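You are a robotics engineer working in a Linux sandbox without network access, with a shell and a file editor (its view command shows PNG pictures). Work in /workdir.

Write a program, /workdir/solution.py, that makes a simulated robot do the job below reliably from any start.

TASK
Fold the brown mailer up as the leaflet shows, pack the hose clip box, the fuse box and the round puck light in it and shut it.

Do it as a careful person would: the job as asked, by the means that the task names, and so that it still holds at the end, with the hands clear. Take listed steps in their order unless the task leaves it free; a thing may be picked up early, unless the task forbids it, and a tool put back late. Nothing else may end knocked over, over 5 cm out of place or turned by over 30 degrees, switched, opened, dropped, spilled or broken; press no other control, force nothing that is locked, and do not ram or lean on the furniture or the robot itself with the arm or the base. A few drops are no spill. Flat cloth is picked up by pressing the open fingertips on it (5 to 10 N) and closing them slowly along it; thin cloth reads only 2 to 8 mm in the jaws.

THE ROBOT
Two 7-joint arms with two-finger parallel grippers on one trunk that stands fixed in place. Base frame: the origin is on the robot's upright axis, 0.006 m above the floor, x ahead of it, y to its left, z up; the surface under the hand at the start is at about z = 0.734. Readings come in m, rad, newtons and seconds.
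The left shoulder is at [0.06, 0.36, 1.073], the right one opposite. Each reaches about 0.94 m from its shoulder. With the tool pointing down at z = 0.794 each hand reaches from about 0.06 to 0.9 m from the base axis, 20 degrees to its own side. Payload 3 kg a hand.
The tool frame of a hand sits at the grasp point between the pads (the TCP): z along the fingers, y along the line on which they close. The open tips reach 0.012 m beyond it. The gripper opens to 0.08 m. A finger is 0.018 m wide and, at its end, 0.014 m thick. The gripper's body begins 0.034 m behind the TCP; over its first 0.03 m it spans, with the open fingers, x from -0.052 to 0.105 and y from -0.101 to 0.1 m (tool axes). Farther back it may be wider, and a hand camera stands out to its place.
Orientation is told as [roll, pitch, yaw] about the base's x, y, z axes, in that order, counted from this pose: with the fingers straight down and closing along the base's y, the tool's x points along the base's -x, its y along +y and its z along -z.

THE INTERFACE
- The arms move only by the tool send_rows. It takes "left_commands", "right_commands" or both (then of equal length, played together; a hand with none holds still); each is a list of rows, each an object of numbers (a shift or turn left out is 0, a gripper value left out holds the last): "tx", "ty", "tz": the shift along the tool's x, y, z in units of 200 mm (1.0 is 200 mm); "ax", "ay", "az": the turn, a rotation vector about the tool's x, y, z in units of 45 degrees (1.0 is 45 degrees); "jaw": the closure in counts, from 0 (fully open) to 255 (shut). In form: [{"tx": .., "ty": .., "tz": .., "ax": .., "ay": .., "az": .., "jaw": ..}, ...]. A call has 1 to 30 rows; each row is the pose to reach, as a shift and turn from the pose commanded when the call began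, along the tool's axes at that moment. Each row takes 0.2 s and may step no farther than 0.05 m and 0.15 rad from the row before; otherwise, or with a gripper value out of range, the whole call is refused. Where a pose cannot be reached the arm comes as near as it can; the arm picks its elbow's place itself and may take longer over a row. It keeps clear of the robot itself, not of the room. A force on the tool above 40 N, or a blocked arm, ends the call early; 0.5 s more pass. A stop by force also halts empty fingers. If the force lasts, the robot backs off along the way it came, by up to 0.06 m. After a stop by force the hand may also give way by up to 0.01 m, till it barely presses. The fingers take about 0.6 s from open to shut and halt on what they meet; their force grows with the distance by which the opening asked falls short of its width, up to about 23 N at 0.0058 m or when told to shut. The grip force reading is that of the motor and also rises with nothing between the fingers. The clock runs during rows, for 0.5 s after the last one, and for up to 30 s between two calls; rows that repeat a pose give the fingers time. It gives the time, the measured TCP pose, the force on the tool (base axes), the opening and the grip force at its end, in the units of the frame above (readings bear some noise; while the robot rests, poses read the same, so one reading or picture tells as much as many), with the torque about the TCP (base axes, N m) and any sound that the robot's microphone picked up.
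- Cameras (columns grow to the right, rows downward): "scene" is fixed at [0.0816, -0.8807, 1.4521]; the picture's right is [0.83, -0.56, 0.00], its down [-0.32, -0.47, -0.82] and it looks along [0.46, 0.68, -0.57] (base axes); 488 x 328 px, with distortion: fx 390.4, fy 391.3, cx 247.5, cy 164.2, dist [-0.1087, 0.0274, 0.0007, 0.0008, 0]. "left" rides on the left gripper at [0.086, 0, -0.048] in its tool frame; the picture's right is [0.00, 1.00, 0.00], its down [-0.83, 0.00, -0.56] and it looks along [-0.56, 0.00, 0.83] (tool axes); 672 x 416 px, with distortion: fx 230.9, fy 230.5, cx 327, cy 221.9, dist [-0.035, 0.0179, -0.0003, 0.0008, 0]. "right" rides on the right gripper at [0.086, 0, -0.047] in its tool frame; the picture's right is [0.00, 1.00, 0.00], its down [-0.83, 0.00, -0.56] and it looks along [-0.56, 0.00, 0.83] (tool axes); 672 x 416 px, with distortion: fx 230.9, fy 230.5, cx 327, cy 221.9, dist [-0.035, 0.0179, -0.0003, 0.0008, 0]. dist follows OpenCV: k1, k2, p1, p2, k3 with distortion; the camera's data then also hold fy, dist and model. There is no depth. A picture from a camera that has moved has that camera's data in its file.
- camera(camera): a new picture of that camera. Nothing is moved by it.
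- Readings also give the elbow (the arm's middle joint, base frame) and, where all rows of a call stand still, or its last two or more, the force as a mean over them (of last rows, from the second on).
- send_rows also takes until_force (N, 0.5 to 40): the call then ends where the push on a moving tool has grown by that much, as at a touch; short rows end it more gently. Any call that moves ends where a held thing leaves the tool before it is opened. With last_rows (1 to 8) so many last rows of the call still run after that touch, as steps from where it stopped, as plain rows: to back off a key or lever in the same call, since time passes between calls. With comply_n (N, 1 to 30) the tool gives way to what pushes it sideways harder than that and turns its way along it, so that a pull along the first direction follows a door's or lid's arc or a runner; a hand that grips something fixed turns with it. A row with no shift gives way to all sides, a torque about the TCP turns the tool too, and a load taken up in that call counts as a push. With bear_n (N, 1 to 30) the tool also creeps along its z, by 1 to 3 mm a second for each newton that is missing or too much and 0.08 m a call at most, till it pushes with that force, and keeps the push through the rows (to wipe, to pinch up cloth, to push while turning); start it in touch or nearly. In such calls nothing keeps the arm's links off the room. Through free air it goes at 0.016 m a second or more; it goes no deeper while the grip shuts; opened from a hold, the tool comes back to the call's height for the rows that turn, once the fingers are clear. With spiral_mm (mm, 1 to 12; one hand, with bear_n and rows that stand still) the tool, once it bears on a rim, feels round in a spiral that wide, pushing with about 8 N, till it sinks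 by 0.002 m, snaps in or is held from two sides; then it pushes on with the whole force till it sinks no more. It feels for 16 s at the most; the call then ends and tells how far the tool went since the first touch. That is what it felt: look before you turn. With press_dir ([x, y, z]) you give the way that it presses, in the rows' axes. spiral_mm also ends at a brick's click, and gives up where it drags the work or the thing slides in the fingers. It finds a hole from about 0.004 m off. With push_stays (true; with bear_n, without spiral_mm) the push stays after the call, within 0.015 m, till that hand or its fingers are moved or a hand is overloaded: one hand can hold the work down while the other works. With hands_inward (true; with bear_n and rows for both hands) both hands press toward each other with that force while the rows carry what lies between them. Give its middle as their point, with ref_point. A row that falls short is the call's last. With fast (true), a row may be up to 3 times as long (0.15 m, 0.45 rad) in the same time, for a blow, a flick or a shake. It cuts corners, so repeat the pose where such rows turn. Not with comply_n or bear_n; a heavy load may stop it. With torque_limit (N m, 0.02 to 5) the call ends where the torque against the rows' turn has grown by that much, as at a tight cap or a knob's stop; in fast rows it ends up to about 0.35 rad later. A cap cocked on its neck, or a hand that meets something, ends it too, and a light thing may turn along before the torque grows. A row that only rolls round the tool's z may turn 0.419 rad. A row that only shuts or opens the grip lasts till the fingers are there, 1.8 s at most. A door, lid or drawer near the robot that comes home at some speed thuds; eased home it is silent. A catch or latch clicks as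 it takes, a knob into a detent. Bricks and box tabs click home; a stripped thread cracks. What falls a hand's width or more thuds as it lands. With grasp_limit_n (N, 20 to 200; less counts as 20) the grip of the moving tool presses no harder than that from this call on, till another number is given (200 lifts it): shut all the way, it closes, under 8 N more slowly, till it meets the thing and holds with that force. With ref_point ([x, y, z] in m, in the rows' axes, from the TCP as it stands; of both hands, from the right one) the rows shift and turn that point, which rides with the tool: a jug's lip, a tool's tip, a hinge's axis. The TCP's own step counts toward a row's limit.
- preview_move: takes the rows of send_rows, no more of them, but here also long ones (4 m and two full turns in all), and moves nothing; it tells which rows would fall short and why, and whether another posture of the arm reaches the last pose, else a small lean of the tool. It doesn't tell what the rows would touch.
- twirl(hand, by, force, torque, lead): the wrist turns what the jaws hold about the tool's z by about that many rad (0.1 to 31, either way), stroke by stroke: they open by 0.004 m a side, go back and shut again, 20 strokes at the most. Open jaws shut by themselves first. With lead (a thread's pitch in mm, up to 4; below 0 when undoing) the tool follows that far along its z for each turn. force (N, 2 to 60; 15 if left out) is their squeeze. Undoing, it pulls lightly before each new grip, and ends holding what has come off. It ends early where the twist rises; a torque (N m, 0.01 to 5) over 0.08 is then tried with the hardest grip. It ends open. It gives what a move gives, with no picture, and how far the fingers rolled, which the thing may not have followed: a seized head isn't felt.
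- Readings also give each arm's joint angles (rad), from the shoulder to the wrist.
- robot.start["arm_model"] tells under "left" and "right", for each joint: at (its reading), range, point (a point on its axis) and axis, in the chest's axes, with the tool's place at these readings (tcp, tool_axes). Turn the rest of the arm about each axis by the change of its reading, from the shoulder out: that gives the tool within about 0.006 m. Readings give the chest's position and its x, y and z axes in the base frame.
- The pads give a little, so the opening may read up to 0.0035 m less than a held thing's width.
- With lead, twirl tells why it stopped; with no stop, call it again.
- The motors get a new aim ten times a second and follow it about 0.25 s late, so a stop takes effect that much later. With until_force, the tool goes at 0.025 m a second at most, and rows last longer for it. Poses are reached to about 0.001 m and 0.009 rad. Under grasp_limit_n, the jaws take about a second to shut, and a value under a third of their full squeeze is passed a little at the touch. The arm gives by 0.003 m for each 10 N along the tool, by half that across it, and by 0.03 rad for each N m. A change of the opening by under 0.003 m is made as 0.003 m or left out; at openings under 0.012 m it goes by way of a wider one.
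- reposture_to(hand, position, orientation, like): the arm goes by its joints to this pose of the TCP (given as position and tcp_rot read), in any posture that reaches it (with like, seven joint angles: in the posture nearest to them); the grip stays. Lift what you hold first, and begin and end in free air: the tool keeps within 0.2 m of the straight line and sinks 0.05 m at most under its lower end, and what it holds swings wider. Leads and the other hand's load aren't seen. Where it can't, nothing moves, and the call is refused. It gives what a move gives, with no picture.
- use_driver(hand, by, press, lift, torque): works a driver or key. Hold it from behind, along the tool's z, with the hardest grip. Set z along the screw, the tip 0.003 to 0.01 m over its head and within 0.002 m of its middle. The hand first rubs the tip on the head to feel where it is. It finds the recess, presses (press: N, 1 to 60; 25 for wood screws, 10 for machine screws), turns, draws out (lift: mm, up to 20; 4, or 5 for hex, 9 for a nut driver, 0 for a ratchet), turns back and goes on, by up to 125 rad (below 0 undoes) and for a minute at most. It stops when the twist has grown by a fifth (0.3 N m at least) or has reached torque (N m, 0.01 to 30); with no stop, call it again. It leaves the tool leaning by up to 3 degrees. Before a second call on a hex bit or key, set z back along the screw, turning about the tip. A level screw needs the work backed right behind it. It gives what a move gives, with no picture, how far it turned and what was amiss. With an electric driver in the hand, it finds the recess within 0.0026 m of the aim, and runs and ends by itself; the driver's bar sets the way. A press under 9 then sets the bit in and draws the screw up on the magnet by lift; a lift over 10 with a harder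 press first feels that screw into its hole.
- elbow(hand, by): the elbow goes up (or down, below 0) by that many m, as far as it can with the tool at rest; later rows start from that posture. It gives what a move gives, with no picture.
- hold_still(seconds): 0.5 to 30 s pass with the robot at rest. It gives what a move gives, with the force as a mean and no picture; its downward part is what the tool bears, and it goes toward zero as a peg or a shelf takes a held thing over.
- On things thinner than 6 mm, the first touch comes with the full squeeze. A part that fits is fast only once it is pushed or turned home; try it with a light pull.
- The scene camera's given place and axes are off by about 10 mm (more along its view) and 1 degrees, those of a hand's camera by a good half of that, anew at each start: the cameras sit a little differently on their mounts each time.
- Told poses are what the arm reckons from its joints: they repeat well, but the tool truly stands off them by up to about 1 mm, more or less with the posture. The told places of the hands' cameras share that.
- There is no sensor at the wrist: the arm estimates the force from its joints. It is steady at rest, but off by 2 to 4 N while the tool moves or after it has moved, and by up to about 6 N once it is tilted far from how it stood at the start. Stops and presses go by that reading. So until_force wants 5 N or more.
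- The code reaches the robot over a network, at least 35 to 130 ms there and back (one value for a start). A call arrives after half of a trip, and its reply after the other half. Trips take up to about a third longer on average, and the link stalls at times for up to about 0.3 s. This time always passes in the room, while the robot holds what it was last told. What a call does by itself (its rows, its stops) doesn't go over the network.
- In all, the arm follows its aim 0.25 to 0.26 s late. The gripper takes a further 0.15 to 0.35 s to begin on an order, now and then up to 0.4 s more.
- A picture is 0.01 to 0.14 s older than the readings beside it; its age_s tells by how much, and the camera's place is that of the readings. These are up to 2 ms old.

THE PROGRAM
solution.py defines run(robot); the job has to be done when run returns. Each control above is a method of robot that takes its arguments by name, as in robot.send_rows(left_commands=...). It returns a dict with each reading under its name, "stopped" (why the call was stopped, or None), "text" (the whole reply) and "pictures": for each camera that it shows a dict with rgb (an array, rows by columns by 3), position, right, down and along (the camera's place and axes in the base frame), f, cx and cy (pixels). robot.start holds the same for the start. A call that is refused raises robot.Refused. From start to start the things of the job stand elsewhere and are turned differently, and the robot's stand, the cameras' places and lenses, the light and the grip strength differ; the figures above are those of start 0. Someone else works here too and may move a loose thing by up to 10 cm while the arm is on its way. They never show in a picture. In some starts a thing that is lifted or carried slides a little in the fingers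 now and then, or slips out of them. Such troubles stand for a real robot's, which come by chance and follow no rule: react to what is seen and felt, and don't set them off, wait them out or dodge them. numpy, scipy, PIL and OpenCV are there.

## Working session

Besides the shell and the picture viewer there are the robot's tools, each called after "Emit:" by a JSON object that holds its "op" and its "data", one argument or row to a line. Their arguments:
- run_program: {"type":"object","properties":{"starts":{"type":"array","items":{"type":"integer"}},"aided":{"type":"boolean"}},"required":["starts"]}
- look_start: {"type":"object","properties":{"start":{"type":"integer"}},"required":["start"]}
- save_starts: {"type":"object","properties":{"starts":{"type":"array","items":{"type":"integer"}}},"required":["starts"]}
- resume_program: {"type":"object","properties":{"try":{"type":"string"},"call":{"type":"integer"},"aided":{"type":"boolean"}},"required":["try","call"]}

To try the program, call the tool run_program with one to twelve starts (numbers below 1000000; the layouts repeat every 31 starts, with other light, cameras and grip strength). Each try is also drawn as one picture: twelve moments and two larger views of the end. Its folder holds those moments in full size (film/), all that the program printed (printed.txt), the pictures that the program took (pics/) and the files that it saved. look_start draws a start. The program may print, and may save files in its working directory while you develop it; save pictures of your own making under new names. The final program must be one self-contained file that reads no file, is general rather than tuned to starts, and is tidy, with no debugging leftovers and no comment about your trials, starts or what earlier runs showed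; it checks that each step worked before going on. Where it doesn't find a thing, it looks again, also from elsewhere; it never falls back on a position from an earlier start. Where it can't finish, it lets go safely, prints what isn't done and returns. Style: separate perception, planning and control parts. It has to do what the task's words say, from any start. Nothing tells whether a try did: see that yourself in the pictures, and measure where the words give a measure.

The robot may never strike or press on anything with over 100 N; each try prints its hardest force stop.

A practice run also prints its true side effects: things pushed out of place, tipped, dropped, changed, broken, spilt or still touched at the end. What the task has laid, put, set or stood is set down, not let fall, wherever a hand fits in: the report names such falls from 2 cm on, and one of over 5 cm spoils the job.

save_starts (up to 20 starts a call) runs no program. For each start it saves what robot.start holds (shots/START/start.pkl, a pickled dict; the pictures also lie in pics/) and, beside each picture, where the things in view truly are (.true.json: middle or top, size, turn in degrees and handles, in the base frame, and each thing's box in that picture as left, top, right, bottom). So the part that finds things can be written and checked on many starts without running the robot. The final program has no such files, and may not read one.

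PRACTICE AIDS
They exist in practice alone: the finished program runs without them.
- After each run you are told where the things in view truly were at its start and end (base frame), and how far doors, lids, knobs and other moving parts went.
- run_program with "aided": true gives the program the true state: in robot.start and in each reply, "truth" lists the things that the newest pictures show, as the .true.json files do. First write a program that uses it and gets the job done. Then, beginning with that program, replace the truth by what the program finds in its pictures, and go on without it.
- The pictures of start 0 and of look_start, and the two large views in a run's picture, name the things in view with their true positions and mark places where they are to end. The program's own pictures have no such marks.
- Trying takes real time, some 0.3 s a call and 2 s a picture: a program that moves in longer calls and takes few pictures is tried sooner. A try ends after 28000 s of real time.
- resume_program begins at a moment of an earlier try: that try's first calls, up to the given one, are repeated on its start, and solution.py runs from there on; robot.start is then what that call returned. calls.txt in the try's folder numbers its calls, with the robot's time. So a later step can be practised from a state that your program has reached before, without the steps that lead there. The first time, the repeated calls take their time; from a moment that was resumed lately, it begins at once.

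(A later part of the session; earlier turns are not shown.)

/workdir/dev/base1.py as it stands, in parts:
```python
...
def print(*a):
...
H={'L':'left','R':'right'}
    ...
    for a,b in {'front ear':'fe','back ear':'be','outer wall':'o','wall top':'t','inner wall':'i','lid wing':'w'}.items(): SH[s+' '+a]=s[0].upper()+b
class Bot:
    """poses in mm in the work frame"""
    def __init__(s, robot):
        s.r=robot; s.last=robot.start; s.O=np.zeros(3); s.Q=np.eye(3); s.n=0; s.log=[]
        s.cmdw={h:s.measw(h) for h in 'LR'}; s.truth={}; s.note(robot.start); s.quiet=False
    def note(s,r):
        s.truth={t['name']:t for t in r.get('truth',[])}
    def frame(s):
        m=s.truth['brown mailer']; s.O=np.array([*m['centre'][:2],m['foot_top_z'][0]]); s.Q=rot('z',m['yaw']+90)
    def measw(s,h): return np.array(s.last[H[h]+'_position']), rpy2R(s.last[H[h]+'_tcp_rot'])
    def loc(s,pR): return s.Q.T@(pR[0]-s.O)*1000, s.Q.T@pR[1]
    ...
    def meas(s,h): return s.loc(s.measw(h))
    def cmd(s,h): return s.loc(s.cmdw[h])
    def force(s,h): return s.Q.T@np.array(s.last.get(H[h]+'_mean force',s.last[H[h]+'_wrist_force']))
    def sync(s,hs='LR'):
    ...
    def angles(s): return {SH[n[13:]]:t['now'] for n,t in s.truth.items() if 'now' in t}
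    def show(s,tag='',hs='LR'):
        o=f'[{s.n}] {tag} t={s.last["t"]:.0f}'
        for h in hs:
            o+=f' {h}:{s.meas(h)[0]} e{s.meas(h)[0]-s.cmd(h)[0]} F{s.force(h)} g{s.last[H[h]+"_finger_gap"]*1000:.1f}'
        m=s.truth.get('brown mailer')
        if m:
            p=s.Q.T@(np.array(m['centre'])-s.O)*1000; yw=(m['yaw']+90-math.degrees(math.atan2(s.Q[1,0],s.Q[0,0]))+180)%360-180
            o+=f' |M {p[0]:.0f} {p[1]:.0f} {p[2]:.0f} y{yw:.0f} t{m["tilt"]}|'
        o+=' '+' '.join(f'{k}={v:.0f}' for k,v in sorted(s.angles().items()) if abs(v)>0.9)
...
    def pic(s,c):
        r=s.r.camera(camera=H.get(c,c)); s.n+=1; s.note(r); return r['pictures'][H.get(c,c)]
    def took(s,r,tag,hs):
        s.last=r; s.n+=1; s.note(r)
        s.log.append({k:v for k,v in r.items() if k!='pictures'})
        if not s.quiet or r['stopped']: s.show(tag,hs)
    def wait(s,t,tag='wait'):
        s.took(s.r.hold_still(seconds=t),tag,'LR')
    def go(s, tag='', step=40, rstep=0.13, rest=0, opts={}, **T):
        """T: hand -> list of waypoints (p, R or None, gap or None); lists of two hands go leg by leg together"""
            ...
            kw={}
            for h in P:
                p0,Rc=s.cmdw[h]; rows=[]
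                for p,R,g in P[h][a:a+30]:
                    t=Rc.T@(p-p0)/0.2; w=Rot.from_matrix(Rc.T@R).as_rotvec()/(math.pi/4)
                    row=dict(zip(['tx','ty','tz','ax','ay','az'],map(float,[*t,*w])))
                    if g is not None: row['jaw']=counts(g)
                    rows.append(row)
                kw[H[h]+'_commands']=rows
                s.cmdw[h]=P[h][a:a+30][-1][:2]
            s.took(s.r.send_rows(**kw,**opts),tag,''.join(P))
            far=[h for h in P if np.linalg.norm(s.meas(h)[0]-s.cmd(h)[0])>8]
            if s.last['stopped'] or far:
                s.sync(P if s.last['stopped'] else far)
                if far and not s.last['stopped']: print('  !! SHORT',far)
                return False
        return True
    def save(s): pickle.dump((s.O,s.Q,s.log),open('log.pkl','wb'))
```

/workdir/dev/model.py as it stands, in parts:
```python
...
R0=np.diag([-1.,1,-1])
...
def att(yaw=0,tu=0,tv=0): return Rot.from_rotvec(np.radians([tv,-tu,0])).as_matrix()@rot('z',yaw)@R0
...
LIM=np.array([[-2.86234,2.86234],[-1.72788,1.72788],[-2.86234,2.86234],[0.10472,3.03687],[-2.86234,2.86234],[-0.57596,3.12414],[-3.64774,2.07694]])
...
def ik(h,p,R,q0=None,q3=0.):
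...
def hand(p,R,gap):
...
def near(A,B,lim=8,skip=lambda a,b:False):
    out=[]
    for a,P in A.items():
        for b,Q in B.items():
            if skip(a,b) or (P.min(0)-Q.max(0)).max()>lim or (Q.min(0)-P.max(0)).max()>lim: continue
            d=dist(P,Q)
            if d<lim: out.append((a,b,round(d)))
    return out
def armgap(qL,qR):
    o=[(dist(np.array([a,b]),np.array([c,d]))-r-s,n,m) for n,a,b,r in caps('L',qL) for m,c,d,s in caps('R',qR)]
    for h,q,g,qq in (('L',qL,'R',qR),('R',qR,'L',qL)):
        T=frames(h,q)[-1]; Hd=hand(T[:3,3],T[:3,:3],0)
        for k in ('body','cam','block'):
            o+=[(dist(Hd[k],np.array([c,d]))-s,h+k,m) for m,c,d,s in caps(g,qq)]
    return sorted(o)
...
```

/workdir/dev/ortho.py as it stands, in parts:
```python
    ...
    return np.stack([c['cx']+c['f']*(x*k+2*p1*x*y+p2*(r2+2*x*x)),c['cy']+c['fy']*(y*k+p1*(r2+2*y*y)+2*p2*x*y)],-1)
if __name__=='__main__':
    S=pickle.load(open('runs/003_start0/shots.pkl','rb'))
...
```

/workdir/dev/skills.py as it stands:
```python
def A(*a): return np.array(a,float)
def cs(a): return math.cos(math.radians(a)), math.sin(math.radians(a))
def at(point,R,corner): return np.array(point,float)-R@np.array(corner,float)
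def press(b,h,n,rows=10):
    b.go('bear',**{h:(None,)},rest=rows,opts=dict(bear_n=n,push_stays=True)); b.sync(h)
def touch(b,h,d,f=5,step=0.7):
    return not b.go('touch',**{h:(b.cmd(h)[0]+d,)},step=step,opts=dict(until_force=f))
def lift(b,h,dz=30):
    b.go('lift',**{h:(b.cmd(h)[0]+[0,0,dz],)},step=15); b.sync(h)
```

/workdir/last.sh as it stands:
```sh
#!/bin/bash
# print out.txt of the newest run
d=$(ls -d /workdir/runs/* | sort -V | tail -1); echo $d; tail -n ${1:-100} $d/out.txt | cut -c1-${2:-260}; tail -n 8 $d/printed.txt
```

```bash
cd /workdir; ./last.sh 100 200
```

```text
/workdir/runs/010_start13
[1] pre t=3 L:[-190.2   59.4  150.3] e[-0.2 -0.6  0.3] F[-1.5  0.8  0.4] g80.0 R:[  60.1 -149.9  199.8] e[ 0.1  0.1 -0.2] F[ 0.5 -0.  -0.2] g80.0 |M 0 0 2 y0 t0| 
[2] pre t=7 L:[-194.9  -24.6   18.1] e[0.1 0.4 0.1] F[0.3 1.6 1. ] g80.0 R:[ 45.6 -54.7  20.7] e[ 0.6  0.3 -0.3] F[ 0.1  1.2 -1.6] g80.0 |M 0 0 2 y0 t0| 
[4] bear t=10 R:[ 43.9 -54.9  16. ] e[-1.1  0.1 -5. ] F[-5.4 -4.6 25. ] g80.0 |M 0 0 2 y0 t0| 
[5] touch t=13 L:[-195.2  -24.5   12.6] e[-0.2  0.5  4.6] F[-0.9  0.7  1.9] g80.0 |M 0 0 2 y0 t0|  stopped in row 11 (left hand): TOUCH
[6] in t=14 L:[-186.8  -25.2   12.5] e[-1.3 -0.2 -0.1] F[-4.7  2.6  1. ] g79.6 |M 0 0 2 y0 t0| 
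[7] in t=17 L:[-183.6  -24.7   12.4] e[-7.6  0.3 -0.2] F[-1.6  1.   0.6] g80.0 |M 3 1 2 y1 t0|  stopped in row 8 (right hand): the force on the tool passed its limit at 41 N (the readings are from aft
[8] arc1 t=19 L:[-176.2  -25.2   13. ] e[-0.1 -0.2 -0.6] F[-4.6  1.5 -0.2] g80.0 |M 10 0 2 y1 t0| 
[9] arc2 t=20 L:[-176.3  -25.1   13.7] e[-0.2 -0.1 -0.9] F[-3.2  1.4 -1. ] g80.0 |M 10 0 2 y1 t0| 
[10] arc3 t=21 L:[-176.5  -25.2   15. ] e[-0.4 -0.2 -0.6] F[-2.9  0.8 -1.9] g80.0 |M 10 0 2 y1 t0| 
[11] arc4 t=22 L:[-176.6  -25.2   15.9] e[-0.5 -0.2 -0.8] F[-2.3  0.8 -2. ] g80.0 |M 10 0 2 y1 t0| 
[12] arc5 t=23 L:[-176.6  -25.1   16.9] e[-0.5 -0.1 -0.8] F[-2.2  0.6 -2.1] g80.0 |M 10 0 2 y1 t0| 
[13] arc6 t=24 L:[-176.4  -25.1   18. ] e[-0.3 -0.1 -0.7] F[-2.   1.  -2.3] g80.0 |M 10 0 2 y1 t0| 
[14] arc7 t=25 L:[-176.6  -25.1   18.9] e[-0.6 -0.1 -0.8] F[-1.3  0.8 -1.8] g80.0 |M 10 0 2 y1 t0| 
[15] arc8 t=26 L:[-176.4  -25.1   19.8] e[-0.4 -0.1 -0.9] F[-0.9  0.8 -1.2] g80.0 |M 10 0 2 y1 t0| 
[16] arc10 t=27 L:[-175.9  -25.2   22.3] e[-0.1 -0.2 -0.5] F[-1.3  1.8 -1.5] g80.0 |M 10 0 2 y1 t0| 
[17] arc12 t=28 L:[-175.1  -25.    24.3] e[ 0.4 -0.  -0.5] F[-1.8  1.7 -1.3] g80.0 |M 10 0 2 y1 t0| 
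[18] arc15 t=30 L:[-175.1  -25.2   27. ] e[-0.1 -0.2 -0.9] F[-1.2  1.8 -1.5] g80.0 |M 10 0 2 y1 t0| 
[19] arc20 t=32 L:[-173.5  -25.1   33.1] e[ 0.3 -0.1  0.2] F[-1.9  1.3 -1.4] g80.0 |M 10 0 2 y1 t0| 
[20] arc25 t=33 L:[-171.9  -25.8   37.1] e[ 0.2 -0.8 -0.7] F[-2.   2.3 -1.8] g80.0 |M 10 0 2 y1 t0| 
[21] arc30 t=35 L:[-169.7  -25.6   41.9] e[ 0.3 -0.6 -0.7] F[-0.8  0.9 -1.2] g80.0 |M 10 0 2 y1 t0| 
[22] arc37 t=37 L:[-166.4  -25.8   48. ] e[-0.1 -0.8 -1. ] F[-2.5  0.9 -2.2] g80.0 |M 10 0 2 y1 t0| 
[23] arc45 t=40 L:[-161.6  -25.1   54.9] e[-0.5 -0.1 -0.8] F[-3.1  0.3 -1.6] g80.0 |M 10 0 2 y1 t0| 
[24] rel t=41 L:[-178.8  -25.5   63.1] e[ 0.5 -0.5 -0.9] F[ 1.1  2.3 -1.7] g80.0 |M 10 0 2 y1 t0| 
[25] re t=42 L:[-182.7   24.4   14.7] e[-0.  -0.6 -0.2] F[-2.5  1.8 -0.3] g80.0 |M 10 0 2 y1 t0| 
[26] push t=45 L:[-151.4   24.7   55.2] e[ 0.1 -0.3 -0.4] F[-3.   0.7 -0.5] g80.0 |M 10 0 2 y1 t0| 
[27] rel t=46 L:[-186.1   24.5   15.6] e[-0.5 -0.5 -0.1] F[-1.3  0.9  2.2] g80.0 |M 10 0 2 y1 t0| 
[28] push t=50 L:[-129.2   24.9   63.2] e[-11.2  -0.1  -1.4] F[-2.2  1.4 -0.6] g80.0 |M 10 0 2 y1 t0|  left hand out of reach, approached as far as the arm can: row 15 (row 15: the arm would meet the 
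  !! SHORT ['L']
[29] rel t=51 L:[-129.2   24.9   63.2] e[52.3 -0.1 36. ] F[-2.3  1.4 -0.6] g80.0 |M 10 0 2 y1 t0|  left hand out of reach, approached as far as the arm can: row 1 (row 1: the arm would meet the other 
  !! SHORT ['L']
[30] wait t=71 L:[-129.2   24.9   63.2] e[0. 0. 0.] F[-2.3  1.4 -0.6] g80.0 R:[ 45.9 -54.   16.3] e[2.1 0.9 0.3] F[ 0.6 -0.5  0.7] g80.0 |M 10 0 2 y1 t0| 
[31] push t=76 L:[-129.9   25.2   63.4] e[-11.9   0.2  -1.2] F[-2.8  0.5 -1.3] g80.0 |M 10 0 2 y1 t0|  left hand out of reach, approached as far as the arm can: row 21 (row 21: the arm would meet the 
  !! SHORT ['L']
[32] wait t=97 L:[-130.    25.1   63.4] e[-0.1 -0.1  0. ] F[-2.8  0.4 -1.3] g80.0 R:[ 45.9 -54.1  16.3] e[2.1 0.8 0.3] F[ 0.6 -0.7  0.7] g80.0 |M 10 0 2 y1 t0| 
[33] rel t=98 L:[-130.    25.1   63.4] e[51.5  0.1 36.2] F[-2.8  0.4 -1.1] g80.0 |M 10 0 2 y1 t0|  left hand out of reach, approached as far as the arm can: row 1 (row 1: the arm would meet the other 
  !! SHORT ['L']
[34] push t=102 L:[-130.6   24.8   63.7] e[-29.9  -0.2   1.4] F[-2.8  0.5 -0.5] g80.0 |M 10 0 2 y1 t0|  left hand out of reach, approached as far as the arm can: row 21 (row 21: the arm would meet the
  !! SHORT ['L']
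[35] rel t=103 L:[-130.7   24.8   63.8] e[47.9 -0.2 31.2] F[-2.8  0.5 -0.6] g80.0 |M 10 0 2 y1 t0|  left hand out of reach, approached as far as the arm can: row 1 (row 1: the arm would meet the other
  !! SHORT ['L']
[36] push t=108 L:[-129.3   25.    63.2] e[-44.8  -0.    7.6] F[-3.4  1.  -0.1] g80.0 |M 10 0 2 y1 t0|  left hand out of reach, approached as far as the arm can: row 21 (row 21: the arm would meet the
  !! SHORT ['L']
[37] rel t=109 L:[-129.3   25.    63.3] e[52.2 -0.  36.1] F[-3.4  1.  -0.1] g80.0 |M 10 0 2 y1 t0|  left hand out of reach, approached as far as the arm can: row 1 (row 1: the arm would meet the other
  !! SHORT ['L']
[39] wait t=140 L:[-129.3   25.    63.3] e[0. 0. 0.] F[-3.4  1.1 -0.2] g80.0 R:[ 45.9 -54.1  16.3] e[2.1 0.8 0.3] F[ 0.5 -0.7  0.7] g80.0 |M 10 0 2 y1 t0| 
```

```bash
cd /workdir; cat > dev/dry.py <<'E'
"""kinematic dry run of solution.py: python3 dev/dry.py START | RUNDIR CALL"""
import sys,json,pickle,os,importlib.util
sys.path.insert(0,'/workdir/dev')
from model import *
N={'L':'left','R':'right'}
class Mock:
    class Refused(Exception): pass
    def __init__(s,start):
        s.start=start; s.truth=start['truth']; s.t=0; s.n=0
        s.q={h:np.array(start[N[h]+'_joint angles']) for h in 'LR'}
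        s.P={h:(np.array(start[N[h]+'_position'])*1000,Rot.from_euler('xyz',start[N[h]+'_tcp_rot']).as_matrix()@R0) for h in 'LR'}
        s.g={h:start[N[h]+'_finger_gap']*1000 for h in 'LR'}
        s.zt=[t for t in s.truth if t['name']=='brown mailer'][0]['foot_top_z'][0]*1000
    def reply(s,stop=None):
        r={'stopped':stop,'text':'','t':s.t,'truth':s.truth,'pictures':{}}
        for h in 'LR':
            n=N[h]; r[n+'_position']=list(s.P[h][0]/1000); r[n+'_tcp_rot']=list(Rot.from_matrix(s.P[h][1]@R0).as_euler('xyz'))
            r[n+'_wrist_force']=[0,0,0]; r[n+'_moment']=[0,0,0]; r[n+'_finger_gap']=s.g[h]/1000; r[n+'_joint angles']=list(s.q[h]); r[n+'_grasp_force']=0
        return r
    def low(s,h): return min((P[:,2].min()-s.zt,k) for k,P in hand(*s.P[h],s.g[h]).items())
    def send_rows(s,**kw):
        s.n+=1; rows={h:kw[N[h]+'_commands'] for h in 'LR' if N[h]+'_commands' in kw}; P0=dict(s.P); W={}; stop=None
        def warn(k,v,txt):
            if k not in W or v<W[k][0]: W[k]=(v,txt)
        n=len(next(iter(rows.values()))); lastchk=None
        for i in range(n):
            for h,rr in rows.items():
                r=rr[i]; p,R=P0[h]
                s.P[h]=(p+R@np.array([r.get(k,0) for k in ('tx','ty','tz')])*200,R@Rot.from_rotvec(np.array([r.get(k,0) for k in ('ax','ay','az')])*math.pi/4).as_matrix())
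                if 'jaw' in r: s.g[h]=80*(1-r['jaw']/255)
                lo=s.low(h)
                if 'until_force' in kw and lo[0]<0: stop='touch'; s.P[h]=(s.P[h][0]-[0,0,lo[0]],s.P[h][1])
                elif lo[0]<(-1.5 if lo[1][:3]=='tip' else 3): warn('table'+h,lo[0],f'{h}{lo[1]} z={lo[0]:.0f}')
            s.t+=0.2
            key=np.r_[[np.r_[s.P[h][0],200*s.P[h][1].ravel()] for h in 'LR']]
            if lastchk is None or np.abs(key-lastchk).max()>8 or i==n-1 or stop:
                lastchk=key
                for h in rows:
                    s.q[h],e=ik(h,*s.P[h],s.q[h],s.q[h][2]*0.9)
                    m=np.minimum(s.q[h]-LIM[:,0],LIM[:,1]-s.q[h])
                    if e>0.004: warn('ik'+h,-e,f'{h} IK err {e:.3f} row {i} q={s.q[h].round(2).tolist()}')
                    elif m.min()<0.08: warn('lim'+h,m.min(),f'{h} near limit j{m.argmin()+1}')
                g=armgap(s.q['L'],s.q['R'])[0]
                if g[0]<25: warn('arm',g[0],f'arms {g[0]:.0f} {g[1]}-{g[2]} row {i}')
                for a,b,d in near(hand(*s.P['L'],s.g['L']),hand(*s.P['R'],s.g['R']),12): warn('hand',d,f'hands {d} L{a}-R{b} row {i}')
            if stop: break
        f=sys._getframe(1); tag=f.f_locals.get('tag','')
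        while f.f_back and f.f_code.co_name in ('go','play','move','_send','send','touch','press','lift'): f=f.f_back
        if W: print(f'call {s.n} {f.f_code.co_name}:{tag}:','; '.join(v[1] for v in W.values()))
        return s.reply(stop)
    def hold_still(s,seconds): s.n+=1; s.t+=seconds; return s.reply()
    def camera(s,camera): s.n+=1; return {'truth':s.truth,'pictures':{camera:None}}
    def reposture_to(s,hand,position,orientation,like=None):
        s.n+=1; h=hand[0].upper(); s.P[h]=(np.array(position)*1000,Rot.from_euler('xyz',orientation).as_matrix()@R0); s.q[h],e=ik(h,*s.P[h],like,like[2])
        if e>0.004: print('reposture IK err',e)
        return s.reply()
if __name__=='__main__':
    if len(sys.argv)==2:
        st=pickle.load(open(f'/workdir/shots/{sys.argv[1]}/start.pkl','rb')); st['truth']=json.load(open(f'/workdir/shots/{sys.argv[1]}/pics/000_scene.true.json'))['things']
    else:
        import glob
        L=pickle.load(open(glob.glob(f'/workdir/runs/{sys.argv[1]}*')[0]+'/log.pkl','rb'))[2]; st=[r for r in L if r['n']<=int(sys.argv[2])][-1]
    os.makedirs('/tmp/dry',exist_ok=True); os.chdir('/tmp/dry')
    sp=importlib.util.spec_from_file_location('sol','/workdir/solution.py'); m=importlib.util.module_from_spec(sp); sp.loader.exec_module(m)
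    m.DRY=True; R=Mock(st); m.run(R); print('dry: calls',R.n,'time',round(R.t))
E
python3 - <<'E'
s=open('dev/base1.py').read()
s=s.replace("s.log.append({k:v for k,v in r.items() if k!='pictures'})","s.log.append({'n':s.n,'tag':tag,**{k:v for k,v in r.items() if k!='pictures'}})")
s=s.replace("""                if far and not s.last['stopped']: print('  !! SHORT',far)
""","""                if 'until_force' not in opts or 'passed its limit' in s.last['text']: raise Abort()
""")
s=s.replace("class Bot:","DRY=False\nclass Abort(Exception): pass\nclass Bot:")
s=s.replace("""o+=f' {h}:{s.meas(h)[0]} e{s.meas(h)[0]-s.cmd(h)[0]} F{s.force(h)} g{s.last[H[h]+"_finger_gap"]*1000:.1f}'""",
"""o+=' %s(%.0f %.0f %.1f) F(%.0f %.0f %.0f) g%.1f'%(h,*s.meas(h)[0],*s.force(h),s.last[H[h]+"_finger_gap"]*1000)""")
s=s.replace(""" t={s.last["t"]:.0f}'""","'")
open('dev/base1.py','w').write(s)
E
cat >> dev/skills.py <<'E'
def need(b,k,lo,hi=999):
    v=b.angles().get(k)
    if not DRY and v is not None and not lo<=v<=hi: print('need',k,v); raise Abort()
def run(robot):
    b=Bot(robot); b.n=globals().get('N0',0)
    if 'brown mailer' not in b.truth: b.pic('scene')
    b.frame()
    try: job(b)
    except Abort: print('ABORT')
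    finally: b.save()
E
cat > mk.sh <<'E'
#!/bin/bash
cd /workdir; cat > dev/job.py; cat dev/base1.py dev/skills.py dev/job.py > solution.py; python3 dev/dry.py "$@"
E
chmod +x mk.sh
./mk.sh 13 <<'E'
def job(b):
    Rh=att(180,-20); Rp=att(-90); c=(0,54*np.sign(Rp[0,1]),12)
    b.go('pre',L=([-190,60,150],Rp,80),R=([60,-150,200],att(90),80))
    b.go('pre',L=[([-195,-10,120],),([-195,-10,18],)],R=[([45,-55,120],Rh),([45,-55,21],)])
    b.pic('scene')
    press(b,'R',20)
    touch(b,'L',[0,0,-10])
    z0=b.meas('L')[0][2]-12
    def P(a,r,v=-10,dz=0): return (at([-64-r*cs(a)[0],v,z0+r*cs(a)[1]+dz],Rp,c),)
    b.go('in',L=P(0,67.5),step=2)
    b.go('in',L=P(0,61.5),step=1)
    for a in (1,2,3,4,5,6,7,8,10,12,15,20,25,30,37,45): b.go('arc%d'%a,L=[P(a,61.5+a/25)],step=1); need(b,'F',a-6)
    b.go('rel',L=P(40,80),step=5)
    v=70
    b.go('re',L=[P(8,80,v),P(15,67,v,-15)])
    b.go('push',L=[P(a,67,v,-15) for a in range(20,61,5)],step=6)
    b.go('rel',L=[P(a,70,v,-15) for a in range(55,14,-10)])
    b.go('push',L=[P(a,67,v,-15) for a in range(20,91,5)],step=6)
    b.go('rel',L=[P(a,70,v,-15) for a in range(85,24,-10)])
    b.wait(20)
    b.go('push',L=[P(a,67,v,-15) for a in range(30,91,5)],step=6)
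    b.wait(20)
    b.go('rel',L=[P(a,70,v,-15) for a in range(85,24,-10)])
    for top in (105,120):
        b.go('push',L=[P(a,67,v,-15) for a in range(30,top+1,5)],step=6)
        b.go('rel',L=[P(a,70,v,-15) for a in range(top-5,24,-10)])
    b.pic('scene')
    b.wait(30)
E
```

```text
dry: calls 39 time 119
```

Emit:
{"op": "run_program", "data": {
  "starts": [13],
  "aided": true
}}

```text
start 13: the program ran to its end; ended at 31 s after 19 calls; force stops 0; side effects: parcel is still touched; parcel front is still touched; parcel right side is still touched; picture: runs/011_start13/film.png
truly, at the start (base frame, m): brown mailer middle [0.492, -0.014, 0.737], turned -86.0 degrees; hose clip box middle [0.46, -0.398, 0.745], turned -21.0 degrees; brown mailer inside top [0.496, -0.014, 0.738], turned -86.0 degrees; fuse box middle [0.667, 0.331, 0.744], turned 136.0 degrees; round puck light middle [0.771, 0.165, 0.744], turned 132.0 degrees; brown mailer left inner wall middle [0.475, 0.197, 0.737], turned to 0.0 degrees (shut 90.0, open 0.0); brown mailer left back ear middle [0.578, 0.122, 0.737], turned to 0.0 degrees (shut 90.0, open 0.0); brown mailer left wall top middle [0.478, 0.16, 0.737], turned to 0.0 degrees (shut 90.0, open 0.0); brown mailer left lid wing middle [0.677, 0.118, 0.737], turned to 0.0 degrees (shut 90.0, open 0.0); brown mailer left outer wall middle [0.481, 0.123, 0.737], turned to 0.0 degrees (shut 90.0, open 0.0); brown mailer right inner wall middle [0.508, -0.225, 0.737], turned to 0.0 degrees (shut 90.0, open 0.0); brown mailer right wall top middle [0.505, -0.188, 0.737], turned to 0.0 degrees (shut 90.0, open 0.0); brown mailer right outer wall middle [0.502, -0.151, 0.737], turned to 0.0 degrees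 (shut 90.0, open 0.0); brown mailer right front ear middle [0.405, -0.15, 0.737], turned to -0.0 degrees (shut 90.0, open 0.0); brown mailer right back ear middle [0.598, -0.135, 0.737], turned to 0.0 degrees (shut 90.0, open 0.0); brown mailer left front ear middle [0.385, 0.107, 0.737], turned to -0.0 degrees (shut 90.0, open 0.0)
truly, at the end (base frame, m): brown mailer middle [0.495, -0.014, 0.738], turned -86.0 degrees; hose clip box middle [0.46, -0.398, 0.745], turned -21.0 degrees; brown mailer inside top [0.499, -0.013, 0.74], turned -86.0 degrees; fuse box middle [0.667, 0.331, 0.744], turned 136.0 degrees; round puck light middle [0.771, 0.165, 0.744], turned 132.0 degrees; brown mailer back wall middle [0.593, -0.006, 0.737], turned to 1.3 degrees (shut 90.0, open 0.0); brown mailer front wall middle [0.398, -0.021, 0.748], turned to 12.2 degrees (shut 90.0, open 0.0); brown mailer right back ear middle [0.601, -0.135, 0.737], turned to 0.0 degrees (shut 90.0, open 0.0); brown mailer right outer wall middle [0.505, -0.151, 0.738], turned to 0.0 degrees (shut 90.0, open 0.0); brown mailer right wall top middle [0.508, -0.188, 0.738], turned to 0.0 degrees (shut 90.0, open 0.0); brown mailer right front ear middle [0.409, -0.149, 0.748], turned to 0.0 degrees (shut 90.0, open 0.0); brown mailer lid middle [0.689, 0.001, 0.737], turned to -0.0 degrees (shut 90.0, open 0.0); brown mailer right inner wall middle [0.511, -0.225, 0.738], turned to 0.0 degrees (shut 90.0, open 0.0); brown mailer left front ear middle [0.39, 0.108, 0.748], turned to 0.0 degrees (shut 90.0, open 0.0); brown mailer right lid wing middle [0.699, -0.116, 0.737], turned to 0.0 degrees (shut 90.0, open 0.0); brown mailer left back ear middle [0.582, 0.122, 0.737], turned to 0.0 degrees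 (shut 90.0, open 0.0)
truly, parts that move: brown mailer left inner wall turns from 90 (shut) to 0 (open) degrees: 0 at the start, 0 to 0 on the way, 0 at the end; brown mailer left back ear turns from 90 (shut) to 0 (open) degrees: 0 at the start, 0 to 0 on the way, 0 at the end; brown mailer left wall top turns from 90 (shut) to 0 (open) degrees: 0 at the start, 0 to 0 on the way, 0 at the end; brown mailer left lid wing turns from 90 (shut) to 0 (open) degrees: 0 at the start, 0 to 0 on the way, 0 at the end; brown mailer left outer wall turns from 90 (shut) to 0 (open) degrees: 0 at the start, 0 to 0 on the way, 0 at the end; brown mailer right inner wall turns from 90 (shut) to 0 (open) degrees: 0 at the start, 0 to 0 on the way, 0 at the end; brown mailer right wall top turns from 90 (shut) to 0 (open) degrees: 0 at the start, 0 to 0 on the way, 0 at the end; brown mailer right outer wall turns from 90 (shut) to 0 (open) degrees: 0 at the start, 0 to 0 on the way, 0 at the end
```

```bash
cd /workdir; ./last.sh 100 200
```

```text
/workdir/runs/011_start13
[1] pre L(-190 60 150.2) F(-1 1 0) g80.0 R(60 -150 199.7) F(1 0 -0) g80.0 |M 0 0 2 y0 t0| 
[2] pre L(-195 -10 17.9) F(-1 1 0) g80.0 R(45 -54 21.3) F(1 1 -1) g80.0 |M 0 0 2 y0 t0| 
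[4] bear R(43 -55 17.1) F(1 -1 19) g80.0 |M 0 0 2 y0 t0| 
[5] touch L(-195 -10 12.3) F(-0 1 1) g80.0 |M 0 0 2 y0 t0|  stopped in row 13 (left hand): TOUCH
[6] in L(-187 -10 12.5) F(-5 2 1) g79.6 |M 0 0 2 y0 t0| 
[7] in L(-183 -10 12.5) F(-12 4 2) g78.8 |M 3 -0 2 y0 t0| 
[8] arc1 L(-183 -10 12.8) F(-11 3 0) g78.8 |M 3 -0 2 y0 t0| 
[9] arc2 L(-183 -10 14.0) F(-10 3 -1) g79.2 |M 3 -0 2 y0 t0| F=1
[10] arc3 L(-183 -10 14.0) F(-10 4 -1) g79.2 |M 3 -0 2 y0 t0| F=1
[11] arc4 L(-183 -10 15.2) F(-10 4 -1) g79.2 |M 3 -0 2 y0 t0| F=2
[12] arc5 L(-183 -10 16.1) F(-10 4 -2) g79.2 |M 3 -0 2 y0 t0| F=3
[13] arc6 L(-183 -10 17.3) F(-10 3 -2) g79.2 |M 3 -0 2 y0 t0| F=4
[14] arc7 L(-183 -10 18.5) F(-10 3 -2) g79.2 |M 3 -0 2 y0 t0| F=5
[15] arc8 L(-183 -10 19.4) F(-11 3 -2) g79.2 |M 3 -0 2 y0 t0| F=6
[16] arc10 L(-182 -10 21.6) F(-10 3 -2) g79.2 |M 3 -0 2 y0 t0| F=7
[17] arc12 L(-182 -10 23.4) F(-10 2 -2) g79.2 |M 3 -0 2 y0 t0| F=8
[18] arc15 L(-182 -10 26.9) F(-10 4 -3) g79.2 |M 3 -0 3 y0 t1| F=9
[19] arc20 L(-181 -10 31.7) F(-12 2 -3) g78.8 |M 3 -0 3 y0 t1| B=1 F=12
need F 12.2
ABORT
```

```bash
cd /workdir && ls -la . dev runs && cat dev/base1.py dev/skills.py dev/job.py mk.sh last.sh
```

```text
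.:
total 52
drwxr-xr-x  7 agent agent 4096 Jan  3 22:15 .
drwxr-xr-x 22 root  root  4096 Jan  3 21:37 ..
drwxr-xr-x  2 agent agent 4096 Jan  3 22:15 dev
-rwxr-xr-x  1 agent agent  178 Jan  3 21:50 last.sh
-rwxr-xr-x  1 agent agent  124 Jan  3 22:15 mk.sh
drwxr-xr-x  2 agent agent 4096 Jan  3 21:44 pics
drwxr-xr-x 11 agent agent 4096 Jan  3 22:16 runs
drwxr-xr-x 33 agent agent 4096 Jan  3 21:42 shots
-rw-r--r--  1 agent agent 7520 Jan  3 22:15 solution.py
drwxr-xr-x  3 agent agent 4096 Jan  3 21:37 start0
-rw-r--r--  1 agent agent  482 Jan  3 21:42 summ.py

dev:
total 56
drwxr-xr-x 2 agent agent 4096 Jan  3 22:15 .
drwxr-xr-x 7 agent agent 4096 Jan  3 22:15 ..
-rw-r--r-- 1 agent agent 1774 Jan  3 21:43 base0.py
-rw-r--r-- 1 agent agent 5394 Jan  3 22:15 base1.py
-rw-r--r-- 1 agent agent 4348 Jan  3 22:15 dry.py
-rw-r--r-- 1 agent agent  647 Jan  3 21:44 geo.py
-rw-r--r-- 1 agent agent 1290 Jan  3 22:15 job.py
-rw-r--r-- 1 agent agent 7115 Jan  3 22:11 model.py
-rw-r--r-- 1 agent agent  585 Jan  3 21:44 mont.py
-rw-r--r-- 1 agent agent 1365 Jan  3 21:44 ortho.py
-rw-r--r-- 1 agent agent  836 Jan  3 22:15 skills.py

runs:
total 44
drwxr-xr-x 11 agent agent 4096 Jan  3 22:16 .
drwxr-xr-x  7 agent agent 4096 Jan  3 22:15 ..
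drwxr-xr-x  4 agent agent 4096 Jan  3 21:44 003_start0
drwxr-xr-x  4 agent agent 4096 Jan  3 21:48 004_start13
drwxr-xr-x  4 agent agent 4096 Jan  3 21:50 005_start13
drwxr-xr-x  4 agent agent 4096 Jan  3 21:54 006_start13
drwxr-xr-x  4 agent agent 4096 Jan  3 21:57 007_start13
drwxr-xr-x  4 agent agent 4096 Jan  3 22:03 008_start13
drwxr-xr-x  4 agent agent 4096 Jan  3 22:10 009_start13
drwxr-xr-x  4 agent agent 4096 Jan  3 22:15 010_start13
drwxr-xr-x  4 agent agent 4096 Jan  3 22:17 011_start13
import math, time, pickle
import numpy as np
import cv2
from scipy.spatial.transform import Rotation as Rot
_LOG=open('out.txt','w')
def print(*a):
    _LOG.write(' '.join(map(str,a))+'\n'); _LOG.flush()
np.set_printoptions(precision=1,suppress=True,linewidth=200)
R0 = np.diag([-1.0, 1.0, -1.0])
def rpy2R(r): return Rot.from_euler('xyz', r).as_matrix() @ R0
def R2rpy(R): return Rot.from_matrix(R @ R0.T).as_euler('xyz')
def rot(ax,deg): return Rot.from_euler(ax,deg,degrees=True).as_matrix()
def att(yaw=0,tu=0,tv=0):
    """yaw of the hand, then fingers leaning toward +u by tu and toward +v by tv degrees"""
    return Rot.from_rotvec(np.radians([tv,-tu,0])).as_matrix()@rot('z',yaw)@R0
def counts(gap): return float(np.clip(255*(1-gap/80),0,255))
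H={'L':'left','R':'right'}
SH={'front wall':'F','back wall':'B','lid':'lid','tuck flap':'tuck'}
for s in ('left','right'):
    for a,b in {'front ear':'fe','back ear':'be','outer wall':'o','wall top':'t','inner wall':'i','lid wing':'w'}.items(): SH[s+' '+a]=s[0].upper()+b
DRY=False
class Abort(Exception): pass
class Bot:
    """poses in mm in the work frame"""
    def __init__(s, robot):
        s.r=robot; s.last=robot.start; s.O=np.zeros(3); s.Q=np.eye(3); s.n=0; s.log=[]
        s.cmdw={h:s.measw(h) for h in 'LR'}; s.truth={}; s.note(robot.start); s.quiet=False
    def note(s,r):
        s.truth={t['name']:t for t in r.get('truth',[])}
    def frame(s):
        m=s.truth['brown mailer']; s.O=np.array([*m['centre'][:2],m['foot_top_z'][0]]); s.Q=rot('z',m['yaw']+90)
    def measw(s,h): return np.array(s.last[H[h]+'_position']), rpy2R(s.last[H[h]+'_tcp_rot'])
    def loc(s,pR): return s.Q.T@(pR[0]-s.O)*1000, s.Q.T@pR[1]
    def wor(s,p,R): return s.O+s.Q@np.array(p,float)/1000, s.Q@R
    def meas(s,h): return s.loc(s.measw(h))
    def cmd(s,h): return s.loc(s.cmdw[h])
    def force(s,h): return s.Q.T@np.array(s.last.get(H[h]+'_mean force',s.last[H[h]+'_wrist_force']))
    def sync(s,hs='LR'):
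        for h in hs: s.cmdw[h]=s.measw(h)
    def angles(s): return {SH[n[13:]]:t['now'] for n,t in s.truth.items() if 'now' in t}
    def show(s,tag='',hs='LR'):
        o=f'[{s.n}] {tag}'
        for h in hs:
            o+=' %s(%.0f %.0f %.1f) F(%.0f %.0f %.0f) g%.1f'%(h,*s.meas(h)[0],*s.force(h),s.last[H[h]+"_finger_gap"]*1000)
        m=s.truth.get('brown mailer')
        if m:
            p=s.Q.T@(np.array(m['centre'])-s.O)*1000; yw=(m['yaw']+90-math.degrees(math.atan2(s.Q[1,0],s.Q[0,0]))+180)%360-180
            o+=f' |M {p[0]:.0f} {p[1]:.0f} {p[2]:.0f} y{yw:.0f} t{m["tilt"]}|'
        o+=' '+' '.join(f'{k}={v:.0f}' for k,v in sorted(s.angles().items()) if abs(v)>0.9)
        ex=[l for l in s.last['text'].split('\n') if not l.startswith(('t:','left_','right_','chest','left joints','right joints','stops so far'))]
        print(o,*[e.replace('the force on the tool changed by as much as was asked; the commanded pose now lies on the row\'s line, as far along as the tool got','TOUCH') for e in ex])
    def pic(s,c):
        r=s.r.camera(camera=H.get(c,c)); s.n+=1; s.note(r); return r['pictures'][H.get(c,c)]
    def took(s,r,tag,hs):
        s.last=r; s.n+=1; s.note(r)
        s.log.append({'n':s.n,'tag':tag,**{k:v for k,v in r.items() if k!='pictures'}})
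        if not s.quiet or r['stopped']: s.show(tag,hs)
    def wait(s,t,tag='wait'):
        s.took(s.r.hold_still(seconds=t),tag,'LR')
    def go(s, tag='', step=40, rstep=0.13, rest=0, opts={}, **T):
        """T: hand -> list of waypoints (p, R or None, gap or None); lists of two hands go leg by leg together"""
        T={h:(w if isinstance(w,list) else [w]) for h,w in T.items()}
        P={h:[] for h in T}; cur={h:s.cmd(h) for h in T}
        for k in range(max(map(len,T.values()))):
            n=1; seg={}
            for h,W in T.items():
                w=tuple(W[min(k,len(W)-1)])+(None,None)
                p=cur[h][0] if w[0] is None else np.array(w[0],float); R=cur[h][1] if w[1] is None else w[1]
                rv=Rot.from_matrix(cur[h][1].T@R).as_rotvec(); seg[h]=(p,R,rv,w[2])
                n=max(n,math.ceil(np.linalg.norm(p-cur[h][0])/step),math.ceil(np.linalg.norm(rv)/rstep))
            for h,(p,R,rv,g) in seg.items():
                p0,Rc=cur[h]
                P[h]+=[(*s.wor(p0+(p-p0)*i/n, Rc@Rot.from_rotvec(rv*i/n).as_matrix()),g) for i in range(1,n+1)]
                cur[h]=(p,R)
        for h in P: P[h]+=[P[h][-1]]*rest
        n=len(P[h])
        for a in range(0,n,30):
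            kw={}
            for h in P:
                p0,Rc=s.cmdw[h]; rows=[]
                for p,R,g in P[h][a:a+30]:
                    t=Rc.T@(p-p0)/0.2; w=Rot.from_matrix(Rc.T@R).as_rotvec()/(math.pi/4)
                    row=dict(zip(['tx','ty','tz','ax','ay','az'],map(float,[*t,*w])))
                    if g is not None: row['jaw']=counts(g)
                    rows.append(row)
                kw[H[h]+'_commands']=rows
                s.cmdw[h]=P[h][a:a+30][-1][:2]
            s.took(s.r.send_rows(**kw,**opts),tag,''.join(P))
            far=[h for h in P if np.linalg.norm(s.meas(h)[0]-s.cmd(h)[0])>8]
            if s.last['stopped'] or far:
                s.sync(P if s.last['stopped'] else far)
                if 'until_force' not in opts or 'passed its limit' in s.last['text']: raise Abort()
                return False
        return True
    def save(s): pickle.dump((s.O,s.Q,s.log),open('log.pkl','wb'))
def A(*a): return np.array(a,float)
def cs(a): return math.cos(math.radians(a)), math.sin(math.radians(a))
def at(point,R,corner): return np.array(point,float)-R@np.array(corner,float)
def press(b,h,n,rows=10):
    b.go('bear',**{h:(None,)},rest=rows,opts=dict(bear_n=n,push_stays=True)); b.sync(h)
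def touch(b,h,d,f=5,step=0.7):
    return not b.go('touch',**{h:(b.cmd(h)[0]+d,)},step=step,opts=dict(until_force=f))
def lift(b,h,dz=30):
    b.go('lift',**{h:(b.cmd(h)[0]+[0,0,dz],)},step=15); b.sync(h)
def need(b,k,lo,hi=999):
    v=b.angles().get(k)
    if not DRY and v is not None and not lo<=v<=hi: print('need',k,v); raise Abort()
def run(robot):
    b=Bot(robot); b.n=globals().get('N0',0)
    if 'brown mailer' not in b.truth: b.pic('scene')
    b.frame()
    try: job(b)
    except Abort: print('ABORT')
    finally: b.save()
def job(b):
    Rh=att(180,-20); Rp=att(-90); c=(0,54*np.sign(Rp[0,1]),12)
    b.go('pre',L=([-190,60,150],Rp,80),R=([60,-150,200],att(90),80))
    b.go('pre',L=[([-195,-10,120],),([-195,-10,18],)],R=[([45,-55,120],Rh),([45,-55,21],)])
    b.pic('scene')
    press(b,'R',20)
    touch(b,'L',[0,0,-10])
    z0=b.meas('L')[0][2]-12
    def P(a,r,v=-10,dz=0): return (at([-64-r*cs(a)[0],v,z0+r*cs(a)[1]+dz],Rp,c),)
    b.go('in',L=P(0,67.5),step=2)
    b.go('in',L=P(0,61.5),step=1)
    for a in (1,2,3,4,5,6,7,8,10,12,15,20,25,30,37,45): b.go('arc%d'%a,L=[P(a,61.5+a/25)],step=1); need(b,'F',a-6)
    b.go('rel',L=P(40,80),step=5)
    v=70
    b.go('re',L=[P(8,80,v),P(15,67,v,-15)])
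    b.go('push',L=[P(a,67,v,-15) for a in range(20,61,5)],step=6)
    b.go('rel',L=[P(a,70,v,-15) for a in range(55,14,-10)])
    b.go('push',L=[P(a,67,v,-15) for a in range(20,91,5)],step=6)
    b.go('rel',L=[P(a,70,v,-15) for a in range(85,24,-10)])
    b.wait(20)
    b.go('push',L=[P(a,67,v,-15) for a in range(30,91,5)],step=6)
    b.wait(20)
    b.go('rel',L=[P(a,70,v,-15) for a in range(85,24,-10)])
    for top in (105,120):
        b.go('push',L=[P(a,67,v,-15) for a in range(30,top+1,5)],step=6)
        b.go('rel',L=[P(a,70,v,-15) for a in range(top-5,24,-10)])
    b.pic('scene')
    b.wait(30)
#!/bin/bash
cd /workdir; cat > dev/job.py; cat dev/base1.py dev/skills.py dev/job.py > solution.py; python3 dev/dry.py "$@"
#!/bin/bash
# print out.txt of the newest run
d=$(ls -d /workdir/runs/* | sort -V | tail -1); echo $d; tail -n ${1:-100} $d/out.txt | cut -c1-${2:-260}; tail -n 8 $d/printed.txt
```

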